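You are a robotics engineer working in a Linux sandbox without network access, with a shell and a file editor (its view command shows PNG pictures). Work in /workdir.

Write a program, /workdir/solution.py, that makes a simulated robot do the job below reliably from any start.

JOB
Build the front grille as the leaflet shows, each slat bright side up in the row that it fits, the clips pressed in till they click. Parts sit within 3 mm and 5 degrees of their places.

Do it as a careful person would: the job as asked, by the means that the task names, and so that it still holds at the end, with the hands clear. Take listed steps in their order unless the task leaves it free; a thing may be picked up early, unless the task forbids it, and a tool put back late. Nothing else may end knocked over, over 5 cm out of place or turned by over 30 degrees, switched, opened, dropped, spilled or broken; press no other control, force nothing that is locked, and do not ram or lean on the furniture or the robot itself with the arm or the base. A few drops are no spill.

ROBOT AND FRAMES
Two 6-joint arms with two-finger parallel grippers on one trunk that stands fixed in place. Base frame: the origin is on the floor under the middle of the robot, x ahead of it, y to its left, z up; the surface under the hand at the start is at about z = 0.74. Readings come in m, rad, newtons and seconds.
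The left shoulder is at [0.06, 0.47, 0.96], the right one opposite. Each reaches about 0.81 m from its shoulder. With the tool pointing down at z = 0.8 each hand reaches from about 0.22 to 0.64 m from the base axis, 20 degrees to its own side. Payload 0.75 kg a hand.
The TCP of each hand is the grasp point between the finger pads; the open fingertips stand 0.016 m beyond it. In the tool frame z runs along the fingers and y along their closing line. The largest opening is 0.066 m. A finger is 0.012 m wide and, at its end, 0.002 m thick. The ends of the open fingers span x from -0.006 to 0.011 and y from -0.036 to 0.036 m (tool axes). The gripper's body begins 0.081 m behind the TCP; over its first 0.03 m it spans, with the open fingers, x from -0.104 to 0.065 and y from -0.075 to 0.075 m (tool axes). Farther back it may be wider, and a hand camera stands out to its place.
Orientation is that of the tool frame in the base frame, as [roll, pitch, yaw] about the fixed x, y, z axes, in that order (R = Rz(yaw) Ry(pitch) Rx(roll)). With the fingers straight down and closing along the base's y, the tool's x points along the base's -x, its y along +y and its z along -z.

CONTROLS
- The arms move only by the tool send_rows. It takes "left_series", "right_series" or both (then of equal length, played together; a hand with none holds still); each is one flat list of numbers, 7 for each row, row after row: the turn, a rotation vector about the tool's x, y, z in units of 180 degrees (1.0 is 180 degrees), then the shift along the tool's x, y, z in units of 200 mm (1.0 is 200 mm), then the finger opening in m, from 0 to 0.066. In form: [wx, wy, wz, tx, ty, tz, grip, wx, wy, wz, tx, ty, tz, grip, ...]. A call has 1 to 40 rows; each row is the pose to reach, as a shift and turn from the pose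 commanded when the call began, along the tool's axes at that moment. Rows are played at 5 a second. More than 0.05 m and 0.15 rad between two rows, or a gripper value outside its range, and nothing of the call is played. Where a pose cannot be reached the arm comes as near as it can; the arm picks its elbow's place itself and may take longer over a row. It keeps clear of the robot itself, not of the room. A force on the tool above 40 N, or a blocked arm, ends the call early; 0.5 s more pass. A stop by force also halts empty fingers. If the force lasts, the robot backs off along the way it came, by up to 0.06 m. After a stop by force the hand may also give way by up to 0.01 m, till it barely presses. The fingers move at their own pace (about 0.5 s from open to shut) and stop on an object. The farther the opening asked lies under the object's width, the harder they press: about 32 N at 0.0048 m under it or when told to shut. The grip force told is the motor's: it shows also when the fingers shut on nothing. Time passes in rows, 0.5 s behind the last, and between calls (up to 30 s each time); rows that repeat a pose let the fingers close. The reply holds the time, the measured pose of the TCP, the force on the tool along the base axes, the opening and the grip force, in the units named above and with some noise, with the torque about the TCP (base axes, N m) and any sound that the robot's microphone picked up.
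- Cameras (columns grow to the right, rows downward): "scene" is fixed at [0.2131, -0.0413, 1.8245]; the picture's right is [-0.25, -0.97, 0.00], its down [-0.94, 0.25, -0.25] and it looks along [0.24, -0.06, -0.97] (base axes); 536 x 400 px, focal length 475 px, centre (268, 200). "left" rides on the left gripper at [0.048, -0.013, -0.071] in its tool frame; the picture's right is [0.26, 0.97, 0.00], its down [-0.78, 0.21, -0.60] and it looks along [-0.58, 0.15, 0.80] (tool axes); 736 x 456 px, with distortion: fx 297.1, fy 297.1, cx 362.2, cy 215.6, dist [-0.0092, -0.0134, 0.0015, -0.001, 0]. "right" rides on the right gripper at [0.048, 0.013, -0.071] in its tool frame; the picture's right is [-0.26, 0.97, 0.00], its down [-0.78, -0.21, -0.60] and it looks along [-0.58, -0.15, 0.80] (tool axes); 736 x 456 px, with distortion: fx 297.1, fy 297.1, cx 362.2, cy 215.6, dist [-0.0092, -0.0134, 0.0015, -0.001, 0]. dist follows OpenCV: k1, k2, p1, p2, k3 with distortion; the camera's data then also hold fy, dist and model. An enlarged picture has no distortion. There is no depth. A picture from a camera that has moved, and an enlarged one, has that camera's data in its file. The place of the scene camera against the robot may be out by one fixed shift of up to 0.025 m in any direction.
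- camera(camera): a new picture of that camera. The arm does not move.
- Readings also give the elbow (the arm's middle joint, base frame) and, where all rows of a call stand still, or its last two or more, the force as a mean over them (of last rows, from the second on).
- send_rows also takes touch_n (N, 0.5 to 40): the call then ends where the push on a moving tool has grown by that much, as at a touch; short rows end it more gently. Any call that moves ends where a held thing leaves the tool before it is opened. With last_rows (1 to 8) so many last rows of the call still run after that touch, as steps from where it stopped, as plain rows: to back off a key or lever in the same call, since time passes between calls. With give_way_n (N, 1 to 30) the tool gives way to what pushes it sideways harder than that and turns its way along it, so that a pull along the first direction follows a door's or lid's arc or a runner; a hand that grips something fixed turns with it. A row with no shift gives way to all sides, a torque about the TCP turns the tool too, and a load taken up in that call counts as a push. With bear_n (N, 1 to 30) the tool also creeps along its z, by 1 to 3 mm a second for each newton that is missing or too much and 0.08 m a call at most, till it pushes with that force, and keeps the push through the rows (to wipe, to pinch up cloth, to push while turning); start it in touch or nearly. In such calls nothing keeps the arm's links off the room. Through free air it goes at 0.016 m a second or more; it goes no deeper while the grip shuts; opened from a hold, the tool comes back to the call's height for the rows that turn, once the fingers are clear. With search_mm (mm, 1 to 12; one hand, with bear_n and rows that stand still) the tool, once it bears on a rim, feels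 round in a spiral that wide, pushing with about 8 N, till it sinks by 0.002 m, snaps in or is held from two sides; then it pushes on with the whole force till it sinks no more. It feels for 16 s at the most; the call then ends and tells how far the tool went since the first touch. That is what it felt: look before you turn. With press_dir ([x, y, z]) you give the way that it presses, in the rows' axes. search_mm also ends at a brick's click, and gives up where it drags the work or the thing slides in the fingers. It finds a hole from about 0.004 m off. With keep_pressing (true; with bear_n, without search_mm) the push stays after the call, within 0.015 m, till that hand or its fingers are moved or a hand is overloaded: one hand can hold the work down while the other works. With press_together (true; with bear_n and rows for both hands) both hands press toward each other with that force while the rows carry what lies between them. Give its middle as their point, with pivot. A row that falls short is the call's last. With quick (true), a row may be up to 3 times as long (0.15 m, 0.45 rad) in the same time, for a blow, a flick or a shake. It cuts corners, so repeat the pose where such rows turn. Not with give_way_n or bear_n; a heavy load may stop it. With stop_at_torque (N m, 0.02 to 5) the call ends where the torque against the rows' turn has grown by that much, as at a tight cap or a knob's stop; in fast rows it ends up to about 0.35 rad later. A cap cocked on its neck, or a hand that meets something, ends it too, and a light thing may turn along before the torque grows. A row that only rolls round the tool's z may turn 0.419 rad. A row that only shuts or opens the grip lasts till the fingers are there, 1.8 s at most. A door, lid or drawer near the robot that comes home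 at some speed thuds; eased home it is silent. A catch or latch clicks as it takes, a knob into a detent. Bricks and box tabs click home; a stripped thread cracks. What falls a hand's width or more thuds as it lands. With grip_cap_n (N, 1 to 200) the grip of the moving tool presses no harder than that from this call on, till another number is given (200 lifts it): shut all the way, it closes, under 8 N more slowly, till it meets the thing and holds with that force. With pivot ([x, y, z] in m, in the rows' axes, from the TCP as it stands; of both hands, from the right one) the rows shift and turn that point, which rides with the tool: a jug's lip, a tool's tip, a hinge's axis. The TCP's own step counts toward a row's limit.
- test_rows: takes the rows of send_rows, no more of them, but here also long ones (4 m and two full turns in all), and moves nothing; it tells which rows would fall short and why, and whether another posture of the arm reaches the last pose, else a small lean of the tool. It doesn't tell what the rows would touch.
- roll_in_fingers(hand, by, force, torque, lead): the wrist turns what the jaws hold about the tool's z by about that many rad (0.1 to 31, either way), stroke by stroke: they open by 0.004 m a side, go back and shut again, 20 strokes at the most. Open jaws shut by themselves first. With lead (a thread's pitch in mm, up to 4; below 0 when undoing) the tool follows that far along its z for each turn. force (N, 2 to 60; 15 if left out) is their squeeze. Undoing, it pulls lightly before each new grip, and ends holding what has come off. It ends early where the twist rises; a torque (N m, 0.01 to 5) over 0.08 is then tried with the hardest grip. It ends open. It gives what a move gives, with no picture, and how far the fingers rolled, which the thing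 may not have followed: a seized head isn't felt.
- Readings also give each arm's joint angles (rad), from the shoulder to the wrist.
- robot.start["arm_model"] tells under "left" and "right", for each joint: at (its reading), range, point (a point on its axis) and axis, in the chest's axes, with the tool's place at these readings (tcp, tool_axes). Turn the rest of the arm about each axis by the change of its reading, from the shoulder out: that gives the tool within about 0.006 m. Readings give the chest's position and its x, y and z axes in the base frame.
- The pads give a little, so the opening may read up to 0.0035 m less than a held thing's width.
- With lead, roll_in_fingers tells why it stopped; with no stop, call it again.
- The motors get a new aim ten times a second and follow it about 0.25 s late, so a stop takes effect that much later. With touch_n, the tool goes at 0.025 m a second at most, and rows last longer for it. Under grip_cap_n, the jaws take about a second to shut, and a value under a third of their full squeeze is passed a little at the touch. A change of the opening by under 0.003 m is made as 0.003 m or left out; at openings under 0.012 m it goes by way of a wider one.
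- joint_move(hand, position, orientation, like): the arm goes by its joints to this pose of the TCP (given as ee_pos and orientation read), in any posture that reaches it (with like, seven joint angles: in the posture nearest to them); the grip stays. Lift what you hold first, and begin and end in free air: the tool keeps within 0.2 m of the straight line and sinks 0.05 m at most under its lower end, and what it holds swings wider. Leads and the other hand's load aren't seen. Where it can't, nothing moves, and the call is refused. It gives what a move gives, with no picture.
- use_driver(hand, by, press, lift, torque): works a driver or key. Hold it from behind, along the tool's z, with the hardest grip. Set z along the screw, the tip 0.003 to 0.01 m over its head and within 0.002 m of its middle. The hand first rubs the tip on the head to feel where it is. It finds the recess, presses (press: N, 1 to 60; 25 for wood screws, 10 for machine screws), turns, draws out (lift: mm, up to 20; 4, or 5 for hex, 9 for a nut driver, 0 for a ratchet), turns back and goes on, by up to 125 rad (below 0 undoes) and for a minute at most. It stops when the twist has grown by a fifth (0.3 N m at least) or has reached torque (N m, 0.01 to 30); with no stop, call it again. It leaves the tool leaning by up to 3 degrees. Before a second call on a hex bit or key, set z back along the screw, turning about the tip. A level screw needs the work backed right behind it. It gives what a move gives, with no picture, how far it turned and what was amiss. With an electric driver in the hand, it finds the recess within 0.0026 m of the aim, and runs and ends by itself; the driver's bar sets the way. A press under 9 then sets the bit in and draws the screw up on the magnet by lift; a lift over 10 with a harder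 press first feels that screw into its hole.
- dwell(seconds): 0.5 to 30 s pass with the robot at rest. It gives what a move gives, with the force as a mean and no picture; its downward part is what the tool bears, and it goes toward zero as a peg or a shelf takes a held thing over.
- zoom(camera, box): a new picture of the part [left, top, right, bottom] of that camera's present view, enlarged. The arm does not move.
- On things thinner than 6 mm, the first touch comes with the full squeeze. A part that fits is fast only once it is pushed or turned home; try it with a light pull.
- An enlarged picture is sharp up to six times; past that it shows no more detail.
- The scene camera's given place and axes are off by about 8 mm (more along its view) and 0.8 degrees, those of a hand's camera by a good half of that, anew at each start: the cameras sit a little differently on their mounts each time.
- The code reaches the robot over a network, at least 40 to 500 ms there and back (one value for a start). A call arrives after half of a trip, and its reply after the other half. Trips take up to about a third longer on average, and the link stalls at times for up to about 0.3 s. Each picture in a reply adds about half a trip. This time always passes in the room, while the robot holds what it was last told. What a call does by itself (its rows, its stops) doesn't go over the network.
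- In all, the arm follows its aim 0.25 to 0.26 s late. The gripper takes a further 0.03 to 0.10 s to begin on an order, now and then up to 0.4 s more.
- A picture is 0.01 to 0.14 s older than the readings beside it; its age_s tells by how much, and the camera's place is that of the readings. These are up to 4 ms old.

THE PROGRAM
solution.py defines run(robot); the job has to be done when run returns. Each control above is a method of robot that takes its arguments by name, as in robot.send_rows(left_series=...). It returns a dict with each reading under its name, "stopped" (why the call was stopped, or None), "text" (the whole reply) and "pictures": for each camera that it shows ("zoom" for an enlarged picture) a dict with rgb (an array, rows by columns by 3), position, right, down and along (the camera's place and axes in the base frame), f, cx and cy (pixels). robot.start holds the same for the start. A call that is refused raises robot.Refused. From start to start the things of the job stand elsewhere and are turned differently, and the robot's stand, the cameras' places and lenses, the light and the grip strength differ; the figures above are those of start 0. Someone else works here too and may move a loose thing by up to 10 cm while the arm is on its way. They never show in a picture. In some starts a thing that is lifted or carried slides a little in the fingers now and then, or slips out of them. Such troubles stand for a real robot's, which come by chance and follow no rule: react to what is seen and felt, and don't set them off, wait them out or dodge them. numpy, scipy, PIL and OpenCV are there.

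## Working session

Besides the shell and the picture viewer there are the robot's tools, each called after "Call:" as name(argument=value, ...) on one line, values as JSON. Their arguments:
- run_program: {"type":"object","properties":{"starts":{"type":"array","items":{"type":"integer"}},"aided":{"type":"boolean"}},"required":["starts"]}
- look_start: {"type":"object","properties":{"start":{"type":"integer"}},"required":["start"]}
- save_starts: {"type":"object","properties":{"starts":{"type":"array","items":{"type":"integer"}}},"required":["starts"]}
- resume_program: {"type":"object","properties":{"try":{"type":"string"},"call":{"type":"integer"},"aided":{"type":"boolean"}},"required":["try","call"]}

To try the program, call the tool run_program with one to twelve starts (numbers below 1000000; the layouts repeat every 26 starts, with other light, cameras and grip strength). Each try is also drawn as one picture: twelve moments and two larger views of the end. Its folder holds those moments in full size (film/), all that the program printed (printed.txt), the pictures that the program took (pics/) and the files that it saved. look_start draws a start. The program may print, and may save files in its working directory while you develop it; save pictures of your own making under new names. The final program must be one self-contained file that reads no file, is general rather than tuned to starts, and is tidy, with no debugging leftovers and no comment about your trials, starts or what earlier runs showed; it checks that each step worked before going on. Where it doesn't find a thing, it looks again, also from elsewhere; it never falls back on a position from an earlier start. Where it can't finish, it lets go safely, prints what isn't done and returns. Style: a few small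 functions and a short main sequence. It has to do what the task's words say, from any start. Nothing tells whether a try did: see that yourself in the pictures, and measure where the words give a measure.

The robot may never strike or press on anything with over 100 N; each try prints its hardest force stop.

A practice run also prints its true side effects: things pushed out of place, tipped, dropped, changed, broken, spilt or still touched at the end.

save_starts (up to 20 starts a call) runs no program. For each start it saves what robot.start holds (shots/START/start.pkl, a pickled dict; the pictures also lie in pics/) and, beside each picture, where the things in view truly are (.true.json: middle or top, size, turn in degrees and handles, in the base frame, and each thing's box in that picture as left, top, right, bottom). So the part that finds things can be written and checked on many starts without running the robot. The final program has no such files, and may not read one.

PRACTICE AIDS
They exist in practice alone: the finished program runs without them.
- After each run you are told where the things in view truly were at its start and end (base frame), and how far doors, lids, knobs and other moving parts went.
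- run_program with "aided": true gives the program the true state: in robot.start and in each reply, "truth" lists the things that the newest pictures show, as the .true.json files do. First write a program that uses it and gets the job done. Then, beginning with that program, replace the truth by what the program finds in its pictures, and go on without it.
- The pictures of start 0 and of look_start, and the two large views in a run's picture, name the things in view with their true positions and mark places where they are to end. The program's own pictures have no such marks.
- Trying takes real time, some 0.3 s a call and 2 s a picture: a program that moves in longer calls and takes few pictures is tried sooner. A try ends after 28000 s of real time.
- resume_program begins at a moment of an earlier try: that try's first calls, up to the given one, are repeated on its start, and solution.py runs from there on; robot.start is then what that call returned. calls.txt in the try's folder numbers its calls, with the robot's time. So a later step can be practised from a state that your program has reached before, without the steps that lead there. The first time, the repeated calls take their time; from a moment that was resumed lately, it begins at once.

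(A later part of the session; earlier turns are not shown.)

```bash
cd /workdir && cat src/f_bench.py src/g_plan.py
```

```text
# ---------------------------------------------------------------- moving about

LIFT = 0.07
TABLE_TOP = Body([box([-1, -2, 0], [2, 2, TABLE])])
PLATFORM = Body([box([-1, -2, 0], [0.19, 2, 0.9])])
SLAT_GAZES = [pose(-0.055 * X), pose(0.055 * X)]
WIDE_GAZES = [pose(0.04 * Y) @ turned(X, -8), pose(-0.04 * Y) @ turned(X, 8)]
HAND_BOXES = np.array([[[-20, -76, -98], [20, 76, -70]], [[-40, -30, -200], [32, 30, -88]],
                       [[18, -26, -92], [65, 26, -68]], [[-118, -27, -137], [-38, 27, -92]]]) / 1000


@functools.lru_cache(maxsize=None)
def hand_body(width):
    return Body(finger_solids(width) + [box(*corners) for corners in HAND_BOXES])


def carried(arm, T):
    """The hand at T and what it holds, each with its pose."""
    return [(hand_body(round(arm.width, 3)), T)] + ([(arm.load.body, T @ inv(arm.grasp.pose))] if arm.load else [])


def gaps(bodies, things):
    return np.array([min(gap(*body, *thing) for body in bodies) for thing in things])


class Bench:
    """Both arms, the cameras, and the things on the table, each a body with its pose."""

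    def __init__(self, robot):
        self.robot, self.things = robot, {}
        self.arms = [Arm(robot, side) for side in ("left", "right")]
        self.scene_pose = camera_pose(robot.start["pictures"]["scene"])
        self.frame, self.grille = None, [prism(FRAME_OUTLINE, 0, FRAME_HEIGHT)]
        self.scene = self.earlier = self.stray = None
        for arm in self.arms:
            arm.jump(arm.parked)

    def other(self, arm):
        return self.arms[arm is self.arms[0]]

    def walls(self):
        """What a hand in transit has to keep clear of: everything low counts as a raised table."""
        leaflet = [self.things["leaflet"]] if "leaflet" in self.things else []
        return [(TABLE_TOP, pose(0.04 * Z)), (PLATFORM, np.eye(4))] + leaflet

    def travel(self, arm, q):
        """Takes the arm to q, by a higher and nearer way where the straight one is not free."""
        if q is None:
            raise Trouble(f"a pose is out of the {arm.side} arm's reach")
        if arm.lost:
            arm.jump(arm.goal)
        things, ends = self.walls() + carried(self.other(arm), self.other(arm).tool()), [arm.tool(arm.goal), arm.tool(q)]
        needed = np.min([gaps(carried(arm, T), things) for T in ends], axis=0).clip(max=0.025) - 0.002
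        best = -0.012, None
        for rise, back in ((0, 0), (0.04, 0.01), (0.08, 0.04), (0.14, 0.02), (0.06, 0.1), (0.14, 0.1), (0.2, 0.15)):
            vias = [arm.solve(pose(rise * Z + back * unit((arm.shoulder - T[:3, 3]) * [1, 1, 0])) @ T) for T in ends]
            stops = [arm.goal] + [via for via in vias if via is not None and rise] + [q]
            path = [row for a, b in zip(stops, stops[1:]) for row in arm.swing(a, b)]
            spare = min((gaps(carried(arm, arm.tool(row)), things) - needed).min() for row in path)
            best = max(best, (spare, path), key=lambda option: option[0])
            if spare >= 0:
                break
        if rise: LOG('travel', arm.side, rise, back, round(best[0], 4))
        if best[1] is None:
            raise Trouble(f"there is no free way for the {arm.side} arm")
        if not arm.follow(best[1]):
            raise Trouble(f"the {arm.side} arm was stopped: {arm.reply['stopped']}")

    def park(self, *arms):
        for arm in arms:
            if norm(arm.goal - arm.parked) > 0.01:
                self.travel(arm, arm.parked)

    def eye_posture(self, arm, eye, gaze):
        """The posture in which the camera is at eye, whose z axis lies this far off the fingers' way."""
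        return arm.solve(eye @ DOWN @ turned(Y, gaze) @ pose(-arm.mount[:3, 3]))

    def is_free(self, arm, q):
        return gaps([(hand_body(OPEN), arm.tool(q))], self.walls()).min() > 0.012

    def look_from(self, arm, q):
        self.park(self.other(arm))
        arm.grip = OPEN
        self.travel(arm, q)
        arm.rest()
        return arm.unfingered(arm.look())

    def look_across(self, T, distance, shifts):
        """Views from above with T's x axis across the picture, one for each shift; the hand leans if it must."""
        point = T[:3, 3]
        arms = sorted(self.arms, key=lambda arm: norm(arm.shoulder - point))
        for lean, arm in itertools.product(np.arange(0, 0.8, 0.07), arms):
            above = pose(point, lean * unit(np.cross(point - arm.shoulder, Z))) @ pose(turn=yaw_of(T) * Z)
            paths = [[self.eye_posture(arm, above @ shift @ turned(Z, spin) @ pose(distance * Z), 15) for shift in shifts]
                     for spin in (90, -90)]
            paths = [path for path in paths if all(q is not None and self.is_free(arm, q) for q in path)]
            if paths:
                return [self.look_from(arm, q) for q in min(paths, key=lambda path: abs(path[0][5] - arm.goal[5]))]
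        LOG('cannot look at', point)
        return []

    def look_around(self, point, count=3):
        """Close views of a point, from directions that differ as much as the arms allow."""
        def cost(option):
            arm, q, way, strain = option
            likeness = sum(max(0, 0.55 - norm(way - other)) for _, _, other, _ in chosen)
            effort = (arm is not chosen[-1][0]) + 0.15 * norm(q - chosen[-1][1]) if chosen else 0
            return strain + 12 * likeness + effort

        options, chosen = [], []
        for arm, tilt, way, spin, gaze in itertools.product(self.arms, (17, 30, 42), range(0, 360, 30), range(0, 360, 45), (15, 33)):
            eye = pose(point) @ turned(Z, way) @ turned(Y, tilt) @ turned(Z, spin) @ pose(0.17 * Z)
            q = self.eye_posture(arm, eye, gaze)
            if q is not None:
                options.append((arm, q, eye[:3, 2], tilt / 20 + gaze / 40 + 5 * max(0, 0.9 - q[2])))
        for _ in range(count):
            chosen += itertools.islice((option for option in sorted(options, key=cost) if self.is_free(*option[:2])), 1)
        LOG('around', *['%s %s %.1f %.2f;' % (a.side[0], w.round(2), s, q[2]) for a, q, w, s in chosen])
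        return [self.look_from(arm, q) for arm, q, _, _ in sorted(chosen, key=lambda option: option[0].side)]

    def side_views(self, arm):
        """Enlarged views by the scene camera of the fingers from the side, against the bare table."""
        scene, options = self.scene, []
        points = grid([0.36, -0.6], [0.53, 0.61], TABLE + 0.19, 0.08).reshape(-1, 3)
        around = scene.project(points[:, None] + grid([-0.05] * 2, [0.05] * 2, 0, 0.005).reshape(-1, 3))
        clutter = np.nan_to_num(scene.sample(blackness(scene), around), nan=1).mean(axis=1)
        for (point, share), spin, side in itertools.product(zip(points, clutter), range(0, 360, 20), (90, -90)):
            q = arm.solve(axes_along(point, scene.T[:3, 3] - point) @ turned(X, spin) @ turned(Z, side))
            if q is not None:
                options.append((10 * share ** 0.5 + 0.4 * norm(q - arm.goal) + 5 * max(0, q[4] - 1.5), q))
        self.park(self.other(arm))
        options.sort(key=lambda option: option[0])
        for _, q in options:
            if norm(q - arm.goal) > 0.6 and self.is_free(arm, q):
                self.travel(arm, q)
                arm.rest()
                size = np.array(scene.light.shape[::-1]) / 2
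                middle = np.clip(scene.project(arm.tool()[:3, 3]) / 2, size / 11, size * 10 / 11)
                window = np.r_[middle - size / 12, middle + size / 12].round()
                yield View(self.robot.zoom(camera="scene", box=window.tolist())["pictures"]["zoom"], scene.T)

    def overview(self):
        """The scene camera's whole view, put together from four enlarged quarters."""
        self.park(*self.arms)
        height, width = (size // 2 for size in self.robot.start["pictures"]["scene"]["rgb"].shape[:2])
        quarters = [self.robot.zoom(camera="scene", box=[x, y, x + width, y + height])["pictures"]["zoom"]
                    for y in (0, height) for x in (0, width)]
        a, b, c, d = (quarter["rgb"] for quarter in quarters)
        return View(dict(quarters[0], rgb=np.vstack([np.hstack([a, b]), np.hstack([c, d])])), self.scene_pose)

    def sightings(self):
        """The scene camera's view and then, for as long as more are asked for, the hands' views.

        The grille is blanked out, but for what has changed on it since the step began.
        """
        self.scene = self.overview()
        self.earlier = self.earlier or self.scene
        if self.note_things(self.scene):
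            self.measure_frame(self.look_across(self.frame, 0.27, SLAT_GAZES))
        yield self.scene.without(self.frame, self.grille, 1, changes(self.scene, self.earlier))
        for y in (0, 0.3, -0.3, 0.55, -0.55):
            for view in self.look_across(pose([0.48, y, TABLE]), 0.33, [np.eye(4)]):
                yield view.without(self.frame, self.grille, 1)

    def measure_frame(self, views):
        frame, share = fit_outline(self.frame, views, frame_edges, lambda view: view.warmth + view.light / 2,
                                   [0.004, 0.004, 0, 0, 0, 0.02], (9, 4, 3, 3))
        LOG('frame', round(share, 2), mm(step_to(self.frame, frame)[[0, 1, 5]]))
        if share > 0.5:
            self.frame = frame

    def measure_stand(self, views):
        if "stand" in self.things:
            body, T = self.things["stand"]
            self.things["stand"] = body, fit_stand(views, T, 9)

    def note_things(self, view):
        """Notes where the larger things stand that a hand may meet; tells whether the frame has moved."""
        frame, share = spot_frame(view, [0.01, 0.01, 0, 0, 0, 0.05])
        moved = share > 0.5 and norm(step_to(self.frame, frame) * [1, 1, 0, 0, 0, 0.15]) > 0.005
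        if moved:
            LOG('frame moved', mm(step_to(self.frame, frame)))
            self.frame = frame
        found = {"stand": (spot_stand(view), STAND_SOLIDS), "leaflet": (spot_leaflet(view, self.frame), [LEAFLET_SOLID]),
                 "rest": (spot_rest(view), [prism(bar, 0, 0.012) for bar in REST_BARS])}
        LOG('things', round(share, 2), mm(step_to(self.frame, frame)[[0, 1, 5]]), np.round([v[0][0] for v in found.values()], 2))
        self.things = {name: (Body(solids), T) for name, ((score, T), solids) in found.items() if score > 0.15}
        return moved

    def set_up(self):
        """Ties the scene camera and both arms to the frame."""
        for _ in range(3):
            scene = self.overview()
            seen, _ = spot_frame(scene, [0.01, 0.01, 0.03, 0.01, 0.01, 0.05])
            self.frame = frame = pose([*seen[:2, 3], TABLE], yaw_of(seen) * Z)
            self.scene_pose = scene.T = frame @ inv(seen) @ scene.T
            self.note_things(scene)
            views = []
            for arm in self.arms:
                views.append(watch_honeycomb(self, arm, frame))
                self.park(arm)
            if not self.note_things(self.overview()) and all(len(v) >= 7 and calibrate(arm, v, frame) for arm, v in zip(self.arms, views)):
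                for arm in self.arms:
                    find_fingers(self, arm)
                return
            self.arms = [Arm(self.robot, arm.side) for arm in self.arms]
            for arm in self.arms:
                arm.jump(arm.parked)
        raise Trouble("the arms could not be calibrated on the frame")
# ---------------------------------------------------------------- planning grasps

TIP = np.array([0.0034, 0, 0.0157])
Grasp = collections.namedtuple("Grasp", "pose spot width cost")
Hold = collections.namedtuple("Hold", "arm grasp tool opening cost")


class Part:
    """A kind of part: its body, its grasps, and the turns after which it looks the same."""

    def __init__(self, solids, spins, entry=0.0, sway=(0, 0)):
        self.body, self.grasps = Body(solids), []
        self.twins = [turned(Z, spin) for spin in spins]
        self.entry, self.sway, self.is_clip = entry, sway, solids is CLIP_SOLIDS

    def add_grasps(self, spot, width, beyond, leans, cost):
        """Grasps that close along the spot's y axis, the fingertips reaching beyond it."""
        for lean in sorted({*leans, *np.negative(leans)}):
            self.grasps.append(Grasp(spot @ turned(Y, lean) @ DOWN @ pose(beyond * Z - TIP), spot[:3, 3], width, cost))


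def slat_part(length):
    part = Part([box([-length / 2, -0.005, -0.008], [length / 2, 0.005, 0.008])], (0, 180), 0.016, (0.004, 0.002))
    for x in (0, 0.035, -0.035, 0.07, -0.07):
        part.add_grasps(pose(x * X), 0.01, 0.005, (0, 12, 24, 33), 900 * x * x)
        for roll, width, beyond in ((90, 0.016, 0.0028), (-90, 0.016, 0.0028), (180, 0.01, 0.005)):
            part.add_grasps(pose(x * X) @ turned(X, roll), width, beyond, (0, 12, 24), 900 * x * x)
    return part


def surround_part():
    part = Part(SURROUND_SOLIDS, (0,), 0.007, (0.0025, 0.002))
    for x, y, spin in itertools.product((0, 0.035, -0.035), (0.085, -0.085), (0, 180)):
        part.add_grasps(pose([x, y, 0.0095]) @ turned(Z, spin), 0.02, 0.0025, (0, 12, 24, 33), 4000 * x * x)
    return part


def clip_part():
    part = Part(CLIP_SOLIDS, range(0, 360, 15), 0.028, (0.0014, 0.0014))
    for lean in (0, 12, 24, 33):
        part.add_grasps(pose((0.002 + 0.005 * np.sin(np.radians(lean))) * Z), 0.017, 0, [lean], 0)
    part.add_grasps(pose(0.005 * Z), 0.017, 0.004, (42, 53, 65, 77, 90, 103, 113, 122), 1)
    part.add_grasps(pose(0.005 * Z), 0.017, 0.0015, (53, 65, 77, 90, 103), 8)
    part.add_grasps(pose(-0.013 * Z), 0.0066, 0.0045, (77, 90, 103, 113, 122, 140, 160, 180), 0)
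    part.add_grasps(pose(-0.019 * Z), 0.0066, 0.003, (45, 60, 68, 90, 103, 113, 122), 3)
    part.add_grasps(pose(-0.009 * Z) @ turned(X, 90), 0.038, 0.0025, [0], 4)
    return part


def shut_fingertips():
    """A spot to be touched with shut fingertips, as a part."""
    part = Part(CLIP_SOLIDS, range(0, 360, 15))
    part.add_grasps(np.eye(4), 0, 0, (0, 12, 24, 33), 0)
    for roll in (15, -15, 30, -30):
        part.add_grasps(turned(X, roll), 0, 0, (0, 24), 2)
    return part


def tightness(least_gap):
    return (max(0, 0.004 - least_gap) / 0.0015) ** 2


def holds(arms, part, T, things, spares, skews=(0,), held=None):
    """The best way for each arm to have each grasp on a part that lies at T.

    A skewed hand comes down turned by so many degrees, and turns the part as it shuts.
    With held, that grasp alone counts, and the joints may come closer to their limits.
    """
    found, leeway = [], LEEWAY / 2 if held else 0
    for arm, grasp in itertools.product(arms, [held] if held else part.grasps):
        options = []
        for twin, skew in itertools.product(part.twins, skews):
            spot = apply(T @ twin, grasp.spot)
            tool = pose(spot) @ turned(Z, skew) @ pose(-spot) @ T @ twin @ grasp.pose
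            ends = [arm.solve(raised(tool, height), leeway) if tool[2, 2] < -0.55 else None for height in (-0.005, LIFT)]
            if all(q is not None for q in ends):
                strain = 8 * (1 + tool[2, 2]) + 5 * max(0, 0.9 - ends[1][2]) + 0.1 * ends[0][5] ** 2
                options.append((grasp.cost + strain + 6 * bool(skew) + abs(skew) / 5, tool, grasp.width + 0.00015 * abs(skew)))
        best = Hold(arm, grasp, None, None, 40)
        for cost, tool, width in sorted(options, key=lambda option: option[0]):
            for spare in spares:
                extra, opening = 400 * (spares[0] - spare), round(width + spare, 3)
                if cost + extra < best.cost:
                    least = gaps([(hand_body(opening), tool)], things + [(TABLE_TOP, pose(-0.002 * Z))]).min()
                    best = min(best, Hold(arm, grasp, tool, opening, cost + extra + tightness(least)), key=lambda h: h.cost)
        if best.tool is not None:
            found.append(best)
    return found


def meeting(bench, part, giver, taker):
    """Where one hand can pass the part to the other: the cost, and the poses of both hands."""
    a, options = giver.grasp.pose, []
    for twin in part.twins:
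        b = twin @ taker.grasp.pose
        if -0.75 < a[:3, 2] @ b[:3, 2] < 0.6:
            options.append((2 * abs(a[:3, 1] @ b[:3, 1]), b))
    best = 20, None
    for cost, b in sorted(options, key=lambda option: option[0]):
        if cost >= best[0]:
            break
        cost += tightness(gap(hand_body(round(giver.grasp.width + 0.008, 3)), a,
                              hand_body(round(taker.grasp.width + 0.012, 3)), b) - 0.001)
        leftward = unit(b[:3, 2] - a[:3, 2]) * np.sign(giver.arm.shoulder[1])
        middle, up = pose((a[:3, 3] + b[:3, 3]) / 2), -unit(a[:3, 2] + b[:3, 2])
        middle[:3, :3] = np.c_[np.cross(leftward, up), leftward, up]
        for pitch, roll, x, y in itertools.product((-15, -45), (0, 20, -20), (0.42, 0.48), (0, 0.08, -0.08)):
            T = pose([x, y, TABLE + 0.18]) @ turned(Y, pitch) @ turned(X, roll) @ inv(middle)
            tools = [(arm, T @ tool @ pose(-back * Z)) for arm, tool in ((giver.arm, a), (taker.arm, b)) for back in (0, 0.06)]
            if cost < best[0] and all(arm.solve(tool) is not None for arm, tool in tools):
                if gaps([(part.body, T)] + [(hand_body(0.03), tool) for _, tool in tools], bench.walls()).min() > 0.02:
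                    best = cost, (T @ a, T @ b)
    return best


def plan(bench, part, takes, puts):
    """The cheapest chain of holds from a take, by way of hand-overs, to a put; empty if there is none."""
    def offer(cost, chain):
        put = ends.get((chain[-1].arm, id(chain[-1].grasp)))
        heapq.heappush(queue, (cost + min(put.cost if put else np.inf, 8 + least), next(order), cost, chain))

    ends = {(put.arm, id(put.grasp)): put for put in sorted(puts, key=lambda put: -put.cost)}
    least, queue, order, reached = min((put.cost for put in puts), default=np.inf), [], itertools.count(), set()
    for take in takes:
        offer(take.cost, [take])
    while queue and queue[0][0] < 70:
        total, _, cost, chain = heapq.heappop(queue)
        key = chain[-1].arm, id(chain[-1].grasp)
        if key in reached:
            continue
        if chain[-1].tool is None:
            extra, tools = meeting(bench, part, *chain[-2:])
            if tools:
                offer(cost + extra, chain[:-1] + [chain[-1]._replace(tool=tools)])
        elif key in ends and cost + ends[key].cost <= total:
            LOG('plan', round(total, 1), *['%s %s %d c%.1f %s;' % (h.arm.side[0], mm(apply(h.grasp.pose, TIP)), np.degrees(np.arccos(-h.grasp.pose[2, 2])), h.cost, h.opening) for h in chain + [ends[key]]])
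            return chain + [ends[key]]
        else:
            reached.add(key)
            for grasp in part.grasps:
                offer(cost + 8 + grasp.cost, chain + [Hold(bench.other(key[0]), grasp, None, None, 0)])
    return []
```

```bash
cd /workdir && cat src/h_hands.py src/i_job.py src/x_dev.py src/x_clips.py src/x_full.py
```

```text
# ---------------------------------------------------------------- handling parts

def close_on(arm, part, tool, grasp):
    """Shuts the fingers for a grasp meant for the pose tool; the pads centre the part, the rest stays."""
    arm.set_grip(0)
    held = inv(grasp.pose)
    shift = step_to(held, inv(arm.tool()) @ tool @ held)
    LOG('closed', arm.side, mm(arm.width), mm(grasp.width), mm(shift))
    if not -0.0035 < arm.width - grasp.width < 0.004:
        arm.set_grip(min(OPEN, max(arm.width, grasp.width) + 0.008))
        return False
    arm.load, arm.grasp = part, grasp._replace(pose=inv(stepped(held, shift * [1, 0, 1, 0, 1, 0])))
    return True


def let_go(arm):
    arm.load = None
    arm.set_grip(max(arm.width, arm.grasp.width) + 0.009)


def check_grip(arm):
    if arm.width < arm.grasp.width - 0.0035:
        arm.load = None
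        raise Trouble("the part slipped out of the fingers")


def lifts_stand(bench, arm):
    """Whether the hand's camera sees the clip stand off the table."""
    if "stand" not in bench.things:
        return False
    view, T = arm.look(), bench.things["stand"][1]
    spots = apply(T, grid([-0.1, -0.02], [0.101, 0.021], 0.005, 0.004))
    yellow = np.float32((yellowness(view) > 0.55) & (view.light > 30))
    down, up = (np.nan_to_num(view.sample(yellow, view.project(spots + lift * Z))).mean() for lift in (0, LIFT))
    LOG('stand', round(down, 2), round(up, 2))
    return up > 0.5 * down + 0.15


def approach(bench, arm, tool):
    """Brings the empty hand, open, to where its camera sees what the pose tool is meant for."""
    q = arm.solve(raised(tool, 0.04) @ pose(-0.05 * Z), LEEWAY / 2)
    return bench.look_from(arm, arm.solve(raised(tool, LIFT), LEEWAY) if q is None else q)


def pick(bench, part, T, take):
    arm, view = take.arm, approach(bench, take.arm, take.tool)
    shift, share = seen_shift(view, T, part.body.solids[:1] if part.is_clip else part.body.solids,
                              redness if part.is_clip else lambda view: view.warmth)
    LOG('confirm', round(share, 2), mm(shift))
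    OUT.setdefault('confirm', []).append((len(arm.robot.log), part.body.solids, T, pose(shift) @ T))
    tool = pose(shift * (share > 0.5)) @ take.tool
    arm.set_grip(take.opening)
    arm.settle(raised(tool, 0.022), tool)
    arm.slide(tool, 0.005)
    short = step_to(tool, arm.tool())[2]
    if short > 0.002:
        arm.slide(raised(tool, short))
    LOG('short', mm(short))
    held = short < 0.006 and not arm.lost and arm.make_good() < 0.004 and close_on(arm, part, tool, take.grasp)
    arm.slide(raised(tool, LIFT), 0.008)
    if not held:
        raise Trouble("the fingers did not get hold of the part")
    check_grip(arm)
    if part.is_clip and lifts_stand(bench, arm):
        arm.slide(tool, 0.005)
        let_go(arm)
        arm.slide(raised(tool, LIFT), 0.008)
        raise Trouble("the stand came up with the clip")
    return arm


def inspect_clip(bench, arm):
    """Makes known how the clip lies in the fingers."""
    if arm.width > arm.grasp.width:
        raise Trouble("the clip is askew in the fingers")
    for view in itertools.islice(bench.side_views(arm), 3):
        check_grip(arm)
        OUT.setdefault('side', []).append((len(arm.robot.log), arm.tool(), arm.width, inv(arm.grasp.pose)))
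        held = measure_held(view, arm.tool(), inv(arm.grasp.pose))
        if held is not None:
            arm.grasp = arm.grasp._replace(pose=inv(held))
            return
    raise Trouble("the clip is not to be seen in the fingers")


def hand_over(bench, giver, hold):
    part, taker, (giving, taking) = giver.load, hold.arm, hold.tool
    bench.park(taker)
    bench.travel(giver, giver.solve(giving))
    giver.rest()
    check_grip(giver)
    tool = giver.tool() @ inv(giving) @ taking
    taker.set_grip(hold.grasp.width + 0.012)
    bench.travel(taker, taker.solve(tool @ pose(-0.06 * Z), LEEWAY))
    taker.settle(tool @ pose(-0.022 * Z), tool)
    taker.slide(tool, 0.005)
    missing = taker.make_good()
    giver.take(taker.reply)
    held = not taker.lost and missing < 0.004 and close_on(taker, part, giver.tool() @ inv(giving) @ taking, hold.grasp)
    leaver = giver if held else taker
    if held:
        let_go(giver)
    leaver.slide(leaver.tool(leaver.goal) @ pose(-0.05 * Z), 0.008)
    bench.park(leaver)
    if not held:
        raise Trouble("the other hand did not get hold of the part")
    return taker


def lower(arm, tool):
    """Lowers the held part, swaying it past the edges, till it is blocked; returns what is missing."""
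    part, trace = arm.load, []
    corners = itertools.cycle(rectangle(*part.sway) @ (tool @ inv(arm.grasp.pose))[:3, :2].T)
    missing = step_to(tool, arm.tool())[:3]
    for height in np.arange(part.entry + 0.001, -0.006, -0.002):
        lag = missing[2] - height
        sway = (missing[2] > part.entry / 4) * (lag > 0.0045 if part.is_clip else np.clip(lag / 0.006, 1, 1.5))
        arm.slide(pose(sway * next(corners) + height * Z) @ tool, 0.003)
        check_grip(arm)
        missing = step_to(tool, arm.tool())[:3]
        trace.append('%.1f,%.1f,%.1f' % tuple(mm(missing @ OUT['frame'][:3, :3] - part.is_clip * height * Z)))
        if missing[2] - height > (0.012 if not part.is_clip else 0.009 if missing[2] > part.entry / 4 else 0.004):
            break
    LOG('low', mm(missing[2]), *trace)
    return missing


def insert(bench, arm, tool):
    """Lowers the held part into its place and lets go, unless it is a clip that misses its hole."""
    bench.travel(arm, arm.solve(raised(tool, LIFT), LEEWAY))
    check_grip(arm)
    arm.settle(raised(tool, arm.load.entry + 0.006), tool)
    missing = lower(arm, tool)
    if not arm.load.is_clip or missing[2] < 0.014 and norm(missing[:2]) < 0.006:
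        arm.slide(raised(tool, max(0, missing[2] - 0.003)))
        let_go(arm)
    arm.slide(raised(tool, LIFT), 0.008)


def set_down(bench, arm):
    """Lays what the hand holds, as flat as it can, on a bare spot of the table."""
    def lowered(tool):
        return raised(tool, TABLE + 0.001 - min(apply(T, body.points)[:, 2].min() for body, T in carried(arm, tool)))

    things = [*bench.things.values(), (Body(bench.grille), bench.frame), (PLATFORM, np.eye(4))]
    taken, held = cv2.dilate(greyness(bench.scene), np.ones((25, 25))), inv(arm.grasp.pose)
    spots = grid([0.36, -0.64], [0.62, 0.66], 0, 0.04).reshape(-1, 3)
    flat = min((lowered(DOWN @ turned(Y, lean)) for lean in range(-39, 40, 3)),
               key=lambda tool: apply(tool @ held, arm.load.body.middle)[2] + 0.01 * tool[2, 2])
    for spot in spots[np.argsort(norm(spots - [0.46, 0.6 * arm.shoulder[1], 0], axis=1))]:
        for yaw in range(0, 360, 30):
            tool = pose(spot) @ turned(Z, yaw) @ flat
            above = arm.solve(raised(tool, LIFT))
            under = bench.scene.sample(taken, bench.scene.project(apply(tool @ held, arm.load.body.points))[None])
            if above is not None and arm.solve(tool) is not None and under.max() < 0.5 \
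                    and gaps(carried(arm, tool), things).min() > 0.03:
                bench.travel(arm, above)
                arm.slide(tool, 0.008)
                let_go(arm)
                arm.slide(raised(tool, LIFT), 0.008)
                return
    raise Trouble("there is no bare spot to lay the part on")


def press(bench, T):
    """Presses the head of the clip at T with shut fingertips; tells whether it clicked."""
    hold = min(holds(bench.arms, shut_fingertips(), raised(T, 0.01), [], [0]), key=lambda hold: hold.cost)
    arm, tool = hold.arm, hold.tool
    bench.park(bench.other(arm))
    bench.travel(arm, arm.solve(raised(tool, LIFT)))
    arm.set_grip(0)
    arm.settle(raised(tool, 0.022), tool)
    clicks = arm.clicks
    for depth in np.arange(0.002, 0.06, 0.004):
        arm.slide(raised(tool, -depth), 0.004)
        sunk, force = tool[2, 3] - arm.tool()[2, 3], arm.reply[arm.side + "_wrist_force"]
        if arm.clicks > clicks or arm.lost or norm(force) > 37 or sunk > 0.006:
            break
    LOG('press', mm(depth), mm(step_to(tool, arm.tool())[:3]), force, arm.clicks - clicks)
    arm.slide(raised(tool, LIFT), 0.008)
    return arm.clicks > clicks
# ---------------------------------------------------------------- the job

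TRIES = 5
DECK = 0.024
TAPS = np.insert([[0, 0], [0, 0], *circle(0.0022, 5), *circle(0.004, 7)], 2, 0, axis=1)
HOLES = [[0.1517, 0.085], [-0.1517, 0.085], [0.1143, -0.085], [-0.1143, -0.085]]


def move_part(bench, part, T, things, targets, chance):
    """Takes the part at T to whichever target is the easiest; returns that target's index."""
    def puts(arms, held=None):
        return [put for target in targets for put in holds(arms, part, target, fixed + things[:1], [0.009], held=held)]

    fixed = [*bench.things.values(), (PLATFORM, np.eye(4))]
    skews = (0, 15, -15, 30, -30, 45, -45) if part.is_clip and abs(T[2, 2]) < 0.9 else (0,)
    takes = [take._replace(cost=take.cost + chance()) for take in holds(bench.arms, part, T, fixed + things, [0.012, 0.007], skews)]
    if not takes:
        raise Trouble("the part lies where no hand can take it")
    ends = puts(bench.arms)
    arm = pick(bench, part, T, (plan(bench, part, takes, ends) or sorted(takes, key=lambda take: take.cost))[0])
    taps = iter(TAPS)
    for _ in TAPS:
        if part.is_clip:
            inspect_clip(bench, arm)
        chain = plan(bench, part, [Hold(arm, arm.grasp, arm.tool(), None, 0)], ends + puts([arm], arm.grasp))
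        if not chain:
            break
        if len(chain) > 2:
            arm = hand_over(bench, arm, chain[1])
            continue
        insert(bench, arm, pose(next(taps)) @ chain[1].tool)
        if not arm.load:
            return np.argmin([norm((target - chain[1].tool)[:3, 3]) for target in targets])
    raise Trouble("the part does not get into its place")


def sits(T, seat, points):
    return norm(apply(T, points) - apply(seat, points), axis=1).max() < 0.004


def slat_guesses(bench, length):
    if bench.stray is not None:
        yield bench.stray
    for view in bench.sightings():
        score, surround = spot_surround(view)
        view = view.without(surround, SURROUND_SOLIDS, 6) if score > 0.45 else view
        yield from (T for T, _ in sorted(spot_slats(view), key=lambda slat: abs(slat[1] - length)))


def find_slat(bench, length):
    """The pose of the slat of this length, and the other slats near it."""
    for guess in slat_guesses(bench, length):
        views = bench.look_across(guess, 0.25, SLAT_GAZES)
        if not views:
            continue
        bars = spot_slats(views[0].without(bench.frame, bench.grille, 1), guess[:2, 3] + [[-0.25], [0.25]])
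        near = [T for T, _ in bars if abs(apply(inv(guess), T[:3, 3])[1]) < 0.06]
        if not any(abs(apply(inv(guess), T[:3, 3])[1]) < 0.015 for T in near):
            near.append(guess)
        slats = [measure_slat(views, T) or (raised(T, -0.004), 0.3) for T in near]
        for T, found in slats:
            if found == length:
                return T, [(slat_part(other).body, S) for S, other in slats if norm((S - T)[:3, 3]) > 0.008]
    raise Trouble("the slat is nowhere to be seen")


def slat_seat(bench, row):
    return bench.frame @ pose([0, 0.054 - 0.027 * row, 0.016])


def fit_slat(bench, row, chance):
    T, neighbours = find_slat(bench, SLAT_LENGTHS[row])
    floor = Body([prism(FRAME_OUTLINE, 0, 0.008)]), bench.frame
    move_part(bench, slat_part(SLAT_LENGTHS[row]), T, [floor] + neighbours, [slat_seat(bench, row)], chance)


def slat_sits(bench, row):
    views = bench.look_across(slat_seat(bench, row), 0.27, SLAT_GAZES)
    bench.measure_frame(views)
    T, length = measure_slat(views, raised(slat_seat(bench, row), 0.012)) or (None, None)
    LOG('SEATED', length and mm(step_to(np.eye(4), inv(slat_seat(bench, row)) @ T)))
    bench.stray = length and raised(T, 0.007)
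    return length == SLAT_LENGTHS[row] and sits(T, slat_seat(bench, row), np.outer([-0.15, 0.15], X) + 0.007 * Z)


def measure_surround(bench, guess, on_frame):
    """The surround's pose near the guess; None if it is not there."""
    views = bench.look_across(guess, 0.27, WIDE_GAZES)
    if views:
        T, share = fit_outline(guess, views, surround_edges, lambda view: -view.light if on_frame else view.warmth,
                               [0.01, 0.01, 0.004, 0.02, 0.02, 0.05], (14, 6, 3, 3))
        LOG('surround', round(share, 2), mm(step_to(guess, T)))
        return T if share > 0.55 else None


def find_surround(bench):
    if bench.stray is not None:
        return bench.stray
    for view in bench.sightings():
        score, guess = spot_surround(view)
        T = measure_surround(bench, guess, False) if score > 0.3 else None
        if T is not None:
            return T
    raise Trouble("the surround is nowhere to be seen")


def fit_surround(bench, chance):
    T = find_surround(bench)
    deck = Body([prism(FRAME_OUTLINE, 0, DECK)]), bench.frame
    move_part(bench, surround_part(), T, [deck], [raised(bench.frame, DECK)], chance)


def surround_sits(bench):
    """Whether the surround lies flat on the deck; if so, the frame's place is taken from it."""
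    T = bench.stray = measure_surround(bench, raised(bench.frame, DECK), True)
    if T is None:
        return False
    frame = pose([*T[:2, 3], TABLE], yaw_of(T) * Z)
    heights = apply(T, prism(SURROUND_OUTER, 0, 0))[:, 2] - TABLE - DECK
    LOG('SEATED', mm(heights[:4]))
    if heights.max() < 0.0025:
        bench.frame, bench.stray = frame, None
    return bench.stray is None


def find_clips(bench):
    """The poses of a loose clip and of its neighbours."""
    for view in bench.sightings():
        for place in spot_clips(view):
            views = bench.look_around(np.r_[place[:2], TABLE + 0.02])
            clips = views and measure_clips([view.without(bench.frame, bench.grille, 1) for view in views], place)
            if clips:
                bench.measure_stand(views)
                return clips
    raise Trouble("no clip is to be seen")


def fit_clip(bench, holes, chance):
    """Sets a clip into one of the open holes and presses it till it clicks."""
    part, clips = clip_part(), sorted(find_clips(bench), key=lambda T: T[2, 2] < 0.99)
    if clips[0][2, 2] > 0.99 and abs(clips[0][2, 3] - TABLE - 0.0335) < 0.003:
        clips[0][2, 3] = TABLE + 0.034
    seats = [pose([*hole, DECK + SURROUND_HEIGHT + 0.001]) for hole in holes]
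    grille = Body([prism(FRAME_OUTLINE, 0, 0.029), prism(SURROUND_OUTER, 0, 0.036)]), bench.frame
    clicks = sum(arm.clicks for arm in bench.arms)
    index = move_part(bench, part, clips[0], [grille] + [(part.body, T) for T in clips[1:]],
                      [bench.frame @ seat for seat in seats], chance)
    for count in range(4):
        if sum(arm.clicks for arm in bench.arms) > clicks:
            del holes[index]
            return
        if count < 3 and (count == 0 or surround_sits(bench)):
            press(bench, bench.frame @ seats[index])
    raise Trouble("the clip does not click")


def free_hands(bench):
    """Lays down whatever the hands still hold."""
    for arm in bench.arms:
        arm.rest()
        if arm.load and arm.width > arm.grasp.width - 0.0035:
            set_down(bench, arm)
        arm.load = None


def attempt(bench, name, work, done):
    """Repeats a step, with more and more chance in its plan, till it is seen to be done."""
    rng = np.random.default_rng(0)
    bench.earlier = bench.stray = None
    for count in range(TRIES):
        try:
            LOG('=====', name, count)
            work(lambda: rng.uniform(0, 3 * count))
        except Trouble as trouble:
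            LOG('TROUBLE', trouble)
            free_hands(bench)
        if done():
            return
    raise Trouble(f"{name} is not in place")


def build(robot):
    bench = Bench(robot)
    bench.set_up()
    SAVE(bench)
    for row in range(5):
        attempt(bench, f"slat {row + 1}", lambda chance: fit_slat(bench, row, chance), lambda: slat_sits(bench, row))
    attempt(bench, "the surround", lambda chance: fit_surround(bench, chance), lambda: surround_sits(bench))
    bench.grille.append(prism(SURROUND_OUTER, 0, 0.05))
    holes = list(HOLES)
    for count in range(1, 5):
        attempt(bench, f"clip {count}", lambda chance: fit_clip(bench, holes, chance),
                lambda: len(holes) == 4 - count and surround_sits(bench))
    bench.park(*bench.arms)
import pickle
np.set_printoptions(precision=4, suppress=True, linewidth=200)
class Tap:
    def __init__(s, robot): s.robot, s.start, s.log = robot, robot.start, []; s.Refused = robot.Refused; s.truth = robot.start.get('truth'); _tap[:] = [s]; globals()['_log_file'] = 'log.txt'
    def __getattr__(s, name):
        def call(**kw):
            r = getattr(s.robot, name)(**kw)
            s.log.append((name, kw, {k: v for k, v in r.items() if k != 'pictures'})); s.pictures = r.get('pictures')
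            if r.get('stopped'): LOG('STOP', name, r['stopped'])
            if r.get('truth'): s.truth = r['truth']
            return r
        return call
def tool(p, yaw=0, lean=0, leandir=0):
    a = np.radians(leandir)
    return pose(p, np.radians(lean) * np.array([np.sin(a), -np.cos(a), 0])) @ turned(Z, yaw) @ DOWN
def park(arm):
    s = np.sign(arm.shoulder[1]); return np.array([s * 1.07, -0.1, 1.6, 0, 1.5, 0])
def slim(v):
    d = dict(v.__dict__); d.pop('rgb'); d.pop('light'); d.pop('warmth'); return d
LOGS = []
def LOG(*a):
    LOGS.append(' '.join(str(x) for x in a))
    if _log_file: open(_log_file, 'a').write('%s %s\n' % (len(_tap[0].log) if _tap else '', LOGS[-1]))
_log_file = None; _tap = []
def mm(x): return (np.asarray(x) * 1000).round(1)
OUT = {}
def SAVE(b): OUT['cal'] = {a.side: dict(base=a.base, offsets=a.offsets, mount=a.mount, tip=a.tip) for a in b.arms}; OUT['frame'] = b.frame; OUT['scene'] = b.scene_pose; OUT['given'] = {a.side: a.given_mount for a in b.arms}; OUT['shape'] = b.robot.start['pictures']['scene']['rgb'].shape
def truth(b, name):
    return [t for t in b.robot.truth or [] if name in t['name']]
def PEEK(arm):
    arm.look(); n = 'clip' if arm.load.body.radius < 0.05 else 'surround' if len(arm.load.twins) == 1 else 'grille slat'
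    OUT.setdefault('peeks', []).append((len(arm.robot.log), arm.side, arm.tool(), arm.held, n, arm.robot.truth))
def build(robot):
    bench = Bench(robot)
    bench.set_up()
    SAVE(bench)
    attempt(bench, "the surround", lambda chance: fit_surround(bench, chance), lambda: surround_sits(bench))
    bench.grille.append(prism(SURROUND_OUTER, 0, 0.05))
    holes = list(HOLES)
    for count in range(1, 5):
        attempt(bench, f"clip {count}", lambda chance: fit_clip(bench, holes, chance),
                lambda: len(holes) == 4 - count and surround_sits(bench))
    bench.park(*bench.arms)
TRIES = 4
def run(robot):
    robot = Tap(robot)
    try: build(robot)
    except Trouble as t: print('NOT DONE', t)
    except Exception:
        import traceback; t = traceback.format_exc(); LOG(t); print(t[-250:])
    finally:
        OUT['log'] = robot.log; pickle.dump(OUT, open('out.pkl', 'wb'))
def run(robot):
    robot = Tap(robot)
    try: build(robot)
    except Trouble as t: print('NOT DONE', t)
    except Exception:
        import traceback; t = traceback.format_exc(); LOG(t); print(t[-250:])
    finally:
        OUT['log'] = robot.log; pickle.dump(OUT, open('out.pkl', 'wb'))
```

Call:
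run_program(starts=[26,27,36,44,30,32], aided=true)

```text
start 26: the program ran to its end; ended at 944 s after 502 calls; force stops 0; side effects: none; picture: runs/035_start26/film.png
truly, at the start (base frame, m): grille frame middle [0.389, -0.149, 0.755], turned 94.0 degrees; shortest grille slat middle [0.495, 0.14, 0.76], turned 6.0 degrees; short grille slat middle [0.482, 0.259, 0.76], turned 6.0 degrees; medium grille slat middle [0.5, 0.1, 0.76], turned 6.0 degrees; long grille slat middle [0.491, 0.18, 0.76], turned 6.0 degrees; longest grille slat middle [0.486, 0.22, 0.76], turned 6.0 degrees; grille surround middle [0.455, -0.505, 0.747], turned -176.0 degrees; push clip middle [0.567, 0.02, 0.747], turned -119.0 degrees; push clip middle [0.57, -0.123, 0.766], turned -90.0 degrees; push clip middle [0.57, -0.195, 0.752], turned 171.0 degrees; push clip middle [0.646, -0.17, 0.747], turned -7.0 degrees; clip stand middle [0.57, -0.15, 0.757], turned -90.0 degrees; slat rest middle [0.491, 0.18, 0.746], turned 6.0 degrees; leaflet middle [0.824, -0.105, 0.873], turned -84.0 degrees
truly, at the end (base frame, m): grille frame middle [0.389, -0.15, 0.755], turned 94.0 degrees; shortest grille slat middle [0.495, 0.14, 0.76], turned 6.0 degrees; short grille slat middle [0.482, 0.259, 0.76], turned 6.0 degrees; medium grille slat middle [0.5, 0.1, 0.76], turned 6.0 degrees; long grille slat middle [0.491, 0.18, 0.76], turned 6.0 degrees; longest grille slat middle [0.486, 0.22, 0.76], turned 6.0 degrees; grille surround middle [0.389, -0.15, 0.772], turned 94.0 degrees; push clip middle [0.481, -0.259, 0.771], turned 31.0 degrees; push clip middle [0.295, -0.004, 0.771], turned -41.0 degrees; push clip middle [0.467, -0.031, 0.771], turned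 -65.0 degrees; push clip middle [0.314, -0.307, 0.771], turned 32.0 degrees

start 27: the program ran to its end; ended at 1024 s after 593 calls; force stops 0; side effects: none; picture: runs/035_start27/film.png
truly, at the start (base frame, m): grille frame middle [0.411, -0.13, 0.755], turned -92.0 degrees; shortest grille slat middle [0.44, 0.135, 0.76], turned 0.0 degrees; short grille slat middle [0.456, 0.309, 0.748], turned -174.0 degrees; medium grille slat middle [0.44, 0.095, 0.76], turned 0.0 degrees; long grille slat middle [0.44, 0.175, 0.76], turned 0.0 degrees; longest grille slat middle [0.44, 0.215, 0.76], turned 0.0 degrees; grille surround middle [0.466, -0.547, 0.747], turned -94.0 degrees; push clip middle [0.565, 0.005, 0.766], turned -89.0 degrees; push clip middle [0.569, -0.068, 0.752], turned 176.0 degrees; push clip middle [0.566, -0.105, 0.766], turned -89.0 degrees; push clip middle [0.637, -0.249, 0.747], turned 51.0 degrees; slat rest middle [0.44, 0.175, 0.746], turned 0.0 degrees; clip stand middle [0.566, -0.077, 0.757], turned -89.0 degrees
truly, at the end (base frame, m): grille frame middle [0.41, -0.131, 0.755], turned -92.0 degrees; shortest grille slat middle [0.44, 0.135, 0.76], turned 0.0 degrees; short grille slat middle [0.456, 0.309, 0.748], turned -174.0 degrees; medium grille slat middle [0.44, 0.095, 0.76], turned 0.0 degrees; long grille slat middle [0.44, 0.175, 0.76], turned 0.0 degrees; longest grille slat middle [0.44, 0.215, 0.76], turned 0.0 degrees; grille surround middle [0.411, -0.131, 0.772], turned -92.0 degrees; push clip middle [0.5, 0.018, 0.771], turned -67.0 degrees; push clip middle [0.435, -0.378, 0.747], turned -162.0 degrees; push clip middle [0.329, -0.014, 0.771], turned -60.0 degrees; push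 clip middle [0.322, -0.242, 0.771], turned 44.0 degrees; clip stand middle [0.536, -0.083, 0.757], turned -92.0 degrees; leaflet middle [0.796, -0.131, 0.873], turned -92.0 degrees
NOT DONE clip 4 is not in place

start 36: the program ran to its end; ended at 1026 s after 512 calls; force stops 0; side effects: none; picture: runs/035_start36/film.png
truly, at the start (base frame, m): grille frame middle [0.385, 0.045, 0.755], turned -81.0 degrees; shortest grille slat middle [0.477, 0.347, 0.76], turned -6.0 degrees; short grille slat middle [0.43, 0.524, 0.748], turned 2.0 degrees; medium grille slat middle [0.473, 0.308, 0.76], turned -6.0 degrees; long grille slat middle [0.481, 0.387, 0.76], turned -6.0 degrees; longest grille slat middle [0.485, 0.427, 0.76], turned -6.0 degrees; grille surround middle [0.476, -0.414, 0.747], turned 11.0 degrees; push clip middle [0.599, 0.155, 0.747], turned 83.0 degrees; push clip middle [0.603, 0.054, 0.752], turned -177.0 degrees; push clip middle [0.613, -0.018, 0.766], turned -86.0 degrees; push clip middle [0.617, -0.073, 0.766], turned -86.0 degrees; slat rest middle [0.481, 0.387, 0.746], turned -6.0 degrees
truly, at the end (base frame, m): grille frame middle [0.387, 0.048, 0.755], turned -82.0 degrees; shortest grille slat middle [0.477, 0.347, 0.76], turned -6.0 degrees; short grille slat middle [0.43, 0.524, 0.748], turned 2.0 degrees; medium grille slat middle [0.473, 0.308, 0.76], turned -6.0 degrees; long grille slat middle [0.481, 0.387, 0.76], turned -6.0 degrees; longest grille slat middle [0.485, 0.427, 0.76], turned -6.0 degrees; grille surround middle [0.387, 0.048, 0.772], turned -82.0 degrees; push clip middle [0.319, -0.077, 0.771], turned -47.0 degrees; push clip middle [0.449, 0.21, 0.771], turned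 -131.0 degrees; push clip middle [0.286, 0.149, 0.771], turned -49.0 degrees; push clip middle [0.492, -0.09, 0.771], turned -94.0 degrees

start 44: the program ran to its end; ended at 850 s after 388 calls; force stops 0; side effects: none; picture: runs/035_start44/film.png
truly, at the start (base frame, m): grille frame middle [0.398, 0.045, 0.755], turned -88.0 degrees; shortest grille slat middle [0.433, 0.332, 0.76], turned 7.0 degrees; short grille slat middle [0.418, 0.451, 0.76], turned 7.0 degrees; medium grille slat middle [0.531, 0.276, 0.745], turned -175.0 degrees; long grille slat middle [0.428, 0.372, 0.76], turned 7.0 degrees; longest grille slat middle [0.423, 0.411, 0.76], turned 7.0 degrees; grille surround middle [0.479, -0.412, 0.747], turned -10.0 degrees; push clip middle [0.572, 0.074, 0.752], turned -23.0 degrees; push clip middle [0.573, 0.038, 0.766], turned -78.0 degrees; push clip middle [0.585, 0.004, 0.752], turned -153.0 degrees; push clip middle [0.595, -0.07, 0.766], turned -78.0 degrees; slat rest middle [0.428, 0.372, 0.746], turned 7.0 degrees; clip stand middle [0.578, 0.011, 0.757], turned -78.0 degrees
truly, at the end (base frame, m): grille frame middle [0.398, 0.045, 0.755], turned -89.0 degrees; shortest grille slat middle [0.433, 0.332, 0.76], turned 7.0 degrees; short grille slat middle [0.418, 0.451, 0.76], turned 7.0 degrees; medium grille slat middle [0.531, 0.276, 0.745], turned -175.0 degrees; long grille slat middle [0.428, 0.372, 0.76], turned 7.0 degrees; longest grille slat middle [0.423, 0.411, 0.76], turned 7.0 degrees; grille surround middle [0.398, 0.045, 0.772], turned -88.0 degrees; push clip middle [0.589, 0.081, 0.752], turned 4.0 degrees; push clip middle [0.316, -0.071, 0.771], turned -107.0 degrees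; push clip middle [0.612, 0.015, 0.752], turned 150.0 degrees; push clip middle [0.487, -0.104, 0.771], turned -63.0 degrees; clip stand middle [0.606, 0.018, 0.757], turned -70.0 degrees; leaflet middle [0.763, 0.02, 0.873], turned -91.0 degrees; slat rest middle [0.428, 0.372, 0.746], turned 7.0 degrees
NOT DONE clip 3 is not in place

start 30: the program ran to its end; ended at 529 s after 311 calls; force stops 0; side effects: none; picture: runs/035_start30/film.png
truly, at the start (base frame, m): grille frame middle [0.392, -0.134, 0.755], turned -89.0 degrees; shortest grille slat middle [0.443, 0.145, 0.76], turned -4.0 degrees; short grille slat middle [0.527, 0.285, 0.748], turned 160.0 degrees; medium grille slat middle [0.44, 0.105, 0.76], turned -4.0 degrees; long grille slat middle [0.446, 0.185, 0.76], turned -4.0 degrees; longest grille slat middle [0.449, 0.225, 0.76], turned -4.0 degrees; grille surround middle [0.517, -0.565, 0.747], turned -147.0 degrees; push clip middle [0.622, 0.029, 0.747], turned 145.0 degrees; push clip middle [0.583, -0.112, 0.752], turned 171.0 degrees; push clip middle [0.569, -0.145, 0.766], turned -108.0 degrees; push clip middle [0.592, -0.261, 0.747], turned 133.0 degrees; slat rest middle [0.446, 0.185, 0.746], turned -4.0 degrees; clip stand middle [0.577, -0.119, 0.757], turned -108.0 degrees
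truly, at the end (base frame, m): grille frame middle [0.392, -0.134, 0.755], turned -89.0 degrees; shortest grille slat middle [0.443, 0.145, 0.76], turned -4.0 degrees; short grille slat middle [0.527, 0.285, 0.748], turned 160.0 degrees; medium grille slat middle [0.44, 0.105, 0.76], turned -4.0 degrees; long grille slat middle [0.446, 0.185, 0.76], turned -4.0 degrees; longest grille slat middle [0.449, 0.225, 0.76], turned -4.0 degrees; grille surround middle [0.393, -0.134, 0.772], turned -89.0 degrees; push clip middle [0.622, 0.029, 0.747], turned 145.0 degrees; push clip middle [0.586, -0.111, 0.752], turned -137.0 degrees; push clip middle [0.305, -0.022, 0.771], turned -107.0 degrees; push clip middle [0.592, -0.261, 0.747], turned 133.0 degrees; clip stand middle [0.581, -0.116, 0.757], turned -109.0 degrees; leaflet middle [0.783, -0.084, 0.873], turned -100.0 degrees; slat rest middle [0.446, 0.185, 0.746], turned -4.0 degrees
NOT DONE clip 2 is not in place

start 32: the program ran to its end; ended at 851 s after 430 calls; force stops 0; side effects: none; picture: runs/035_start32/film.png
truly, at the start (base frame, m): grille frame middle [0.446, -0.086, 0.755], turned -85.0 degrees; shortest grille slat middle [0.414, 0.229, 0.76], turned -4.0 degrees; short grille slat middle [0.422, 0.349, 0.76], turned -4.0 degrees; medium grille slat middle [0.411, 0.189, 0.76], turned -4.0 degrees; long grille slat middle [0.417, 0.269, 0.76], turned -4.0 degrees; longest grille slat middle [0.42, 0.309, 0.76], turned -4.0 degrees; grille surround middle [0.485, -0.438, 0.747], turned 178.0 degrees; push clip middle [0.604, 0.002, 0.749], turned -23.0 degrees; push clip middle [0.62, -0.073, 0.766], turned -90.0 degrees; push clip middle [0.585, -0.238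, 0.747], turned 178.0 degrees; push clip middle [0.623, -0.264, 0.747], turned 164.0 degrees; slat rest middle [0.417, 0.269, 0.746], turned -4.0 degrees; clip stand middle [0.62, -0.1, 0.757], turned -90.0 degrees
truly, at the end (base frame, m): grille frame middle [0.446, -0.087, 0.755], turned -85.0 degrees; shortest grille slat middle [0.422, 0.226, 0.76], turned -5.0 degrees; short grille slat middle [0.422, 0.349, 0.76], turned -4.0 degrees; medium grille slat middle [0.411, 0.189, 0.76], turned -4.0 degrees; long grille slat middle [0.417, 0.269, 0.76], turned -4.0 degrees; longest grille slat middle [0.42, 0.309, 0.76], turned -4.0 degrees; grille surround middle [0.446, -0.087, 0.772], turned -85.0 degrees; push clip middle [0.625, 0.261, 0.747], turned -20.0 degrees; push clip middle [0.372, -0.209, 0.771], turned 80.0 degrees; push clip middle [0.585, -0.238, 0.747], turned 178.0 degrees; push clip middle [0.351, 0.019, 0.771], turned -133.0 degrees; slat rest middle [0.417, 0.269, 0.746], turned -4.0 degrees; leaflet middle [0.82, -0.026, 0.873], turned -108.0 degrees; clip stand middle [0.619, -0.101, 0.757], turned -90.0 degrees; parts box middle [0.965, 0.45, 0.78], turned -93.0 degrees
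NOT DONE clip 3 is not in place
```

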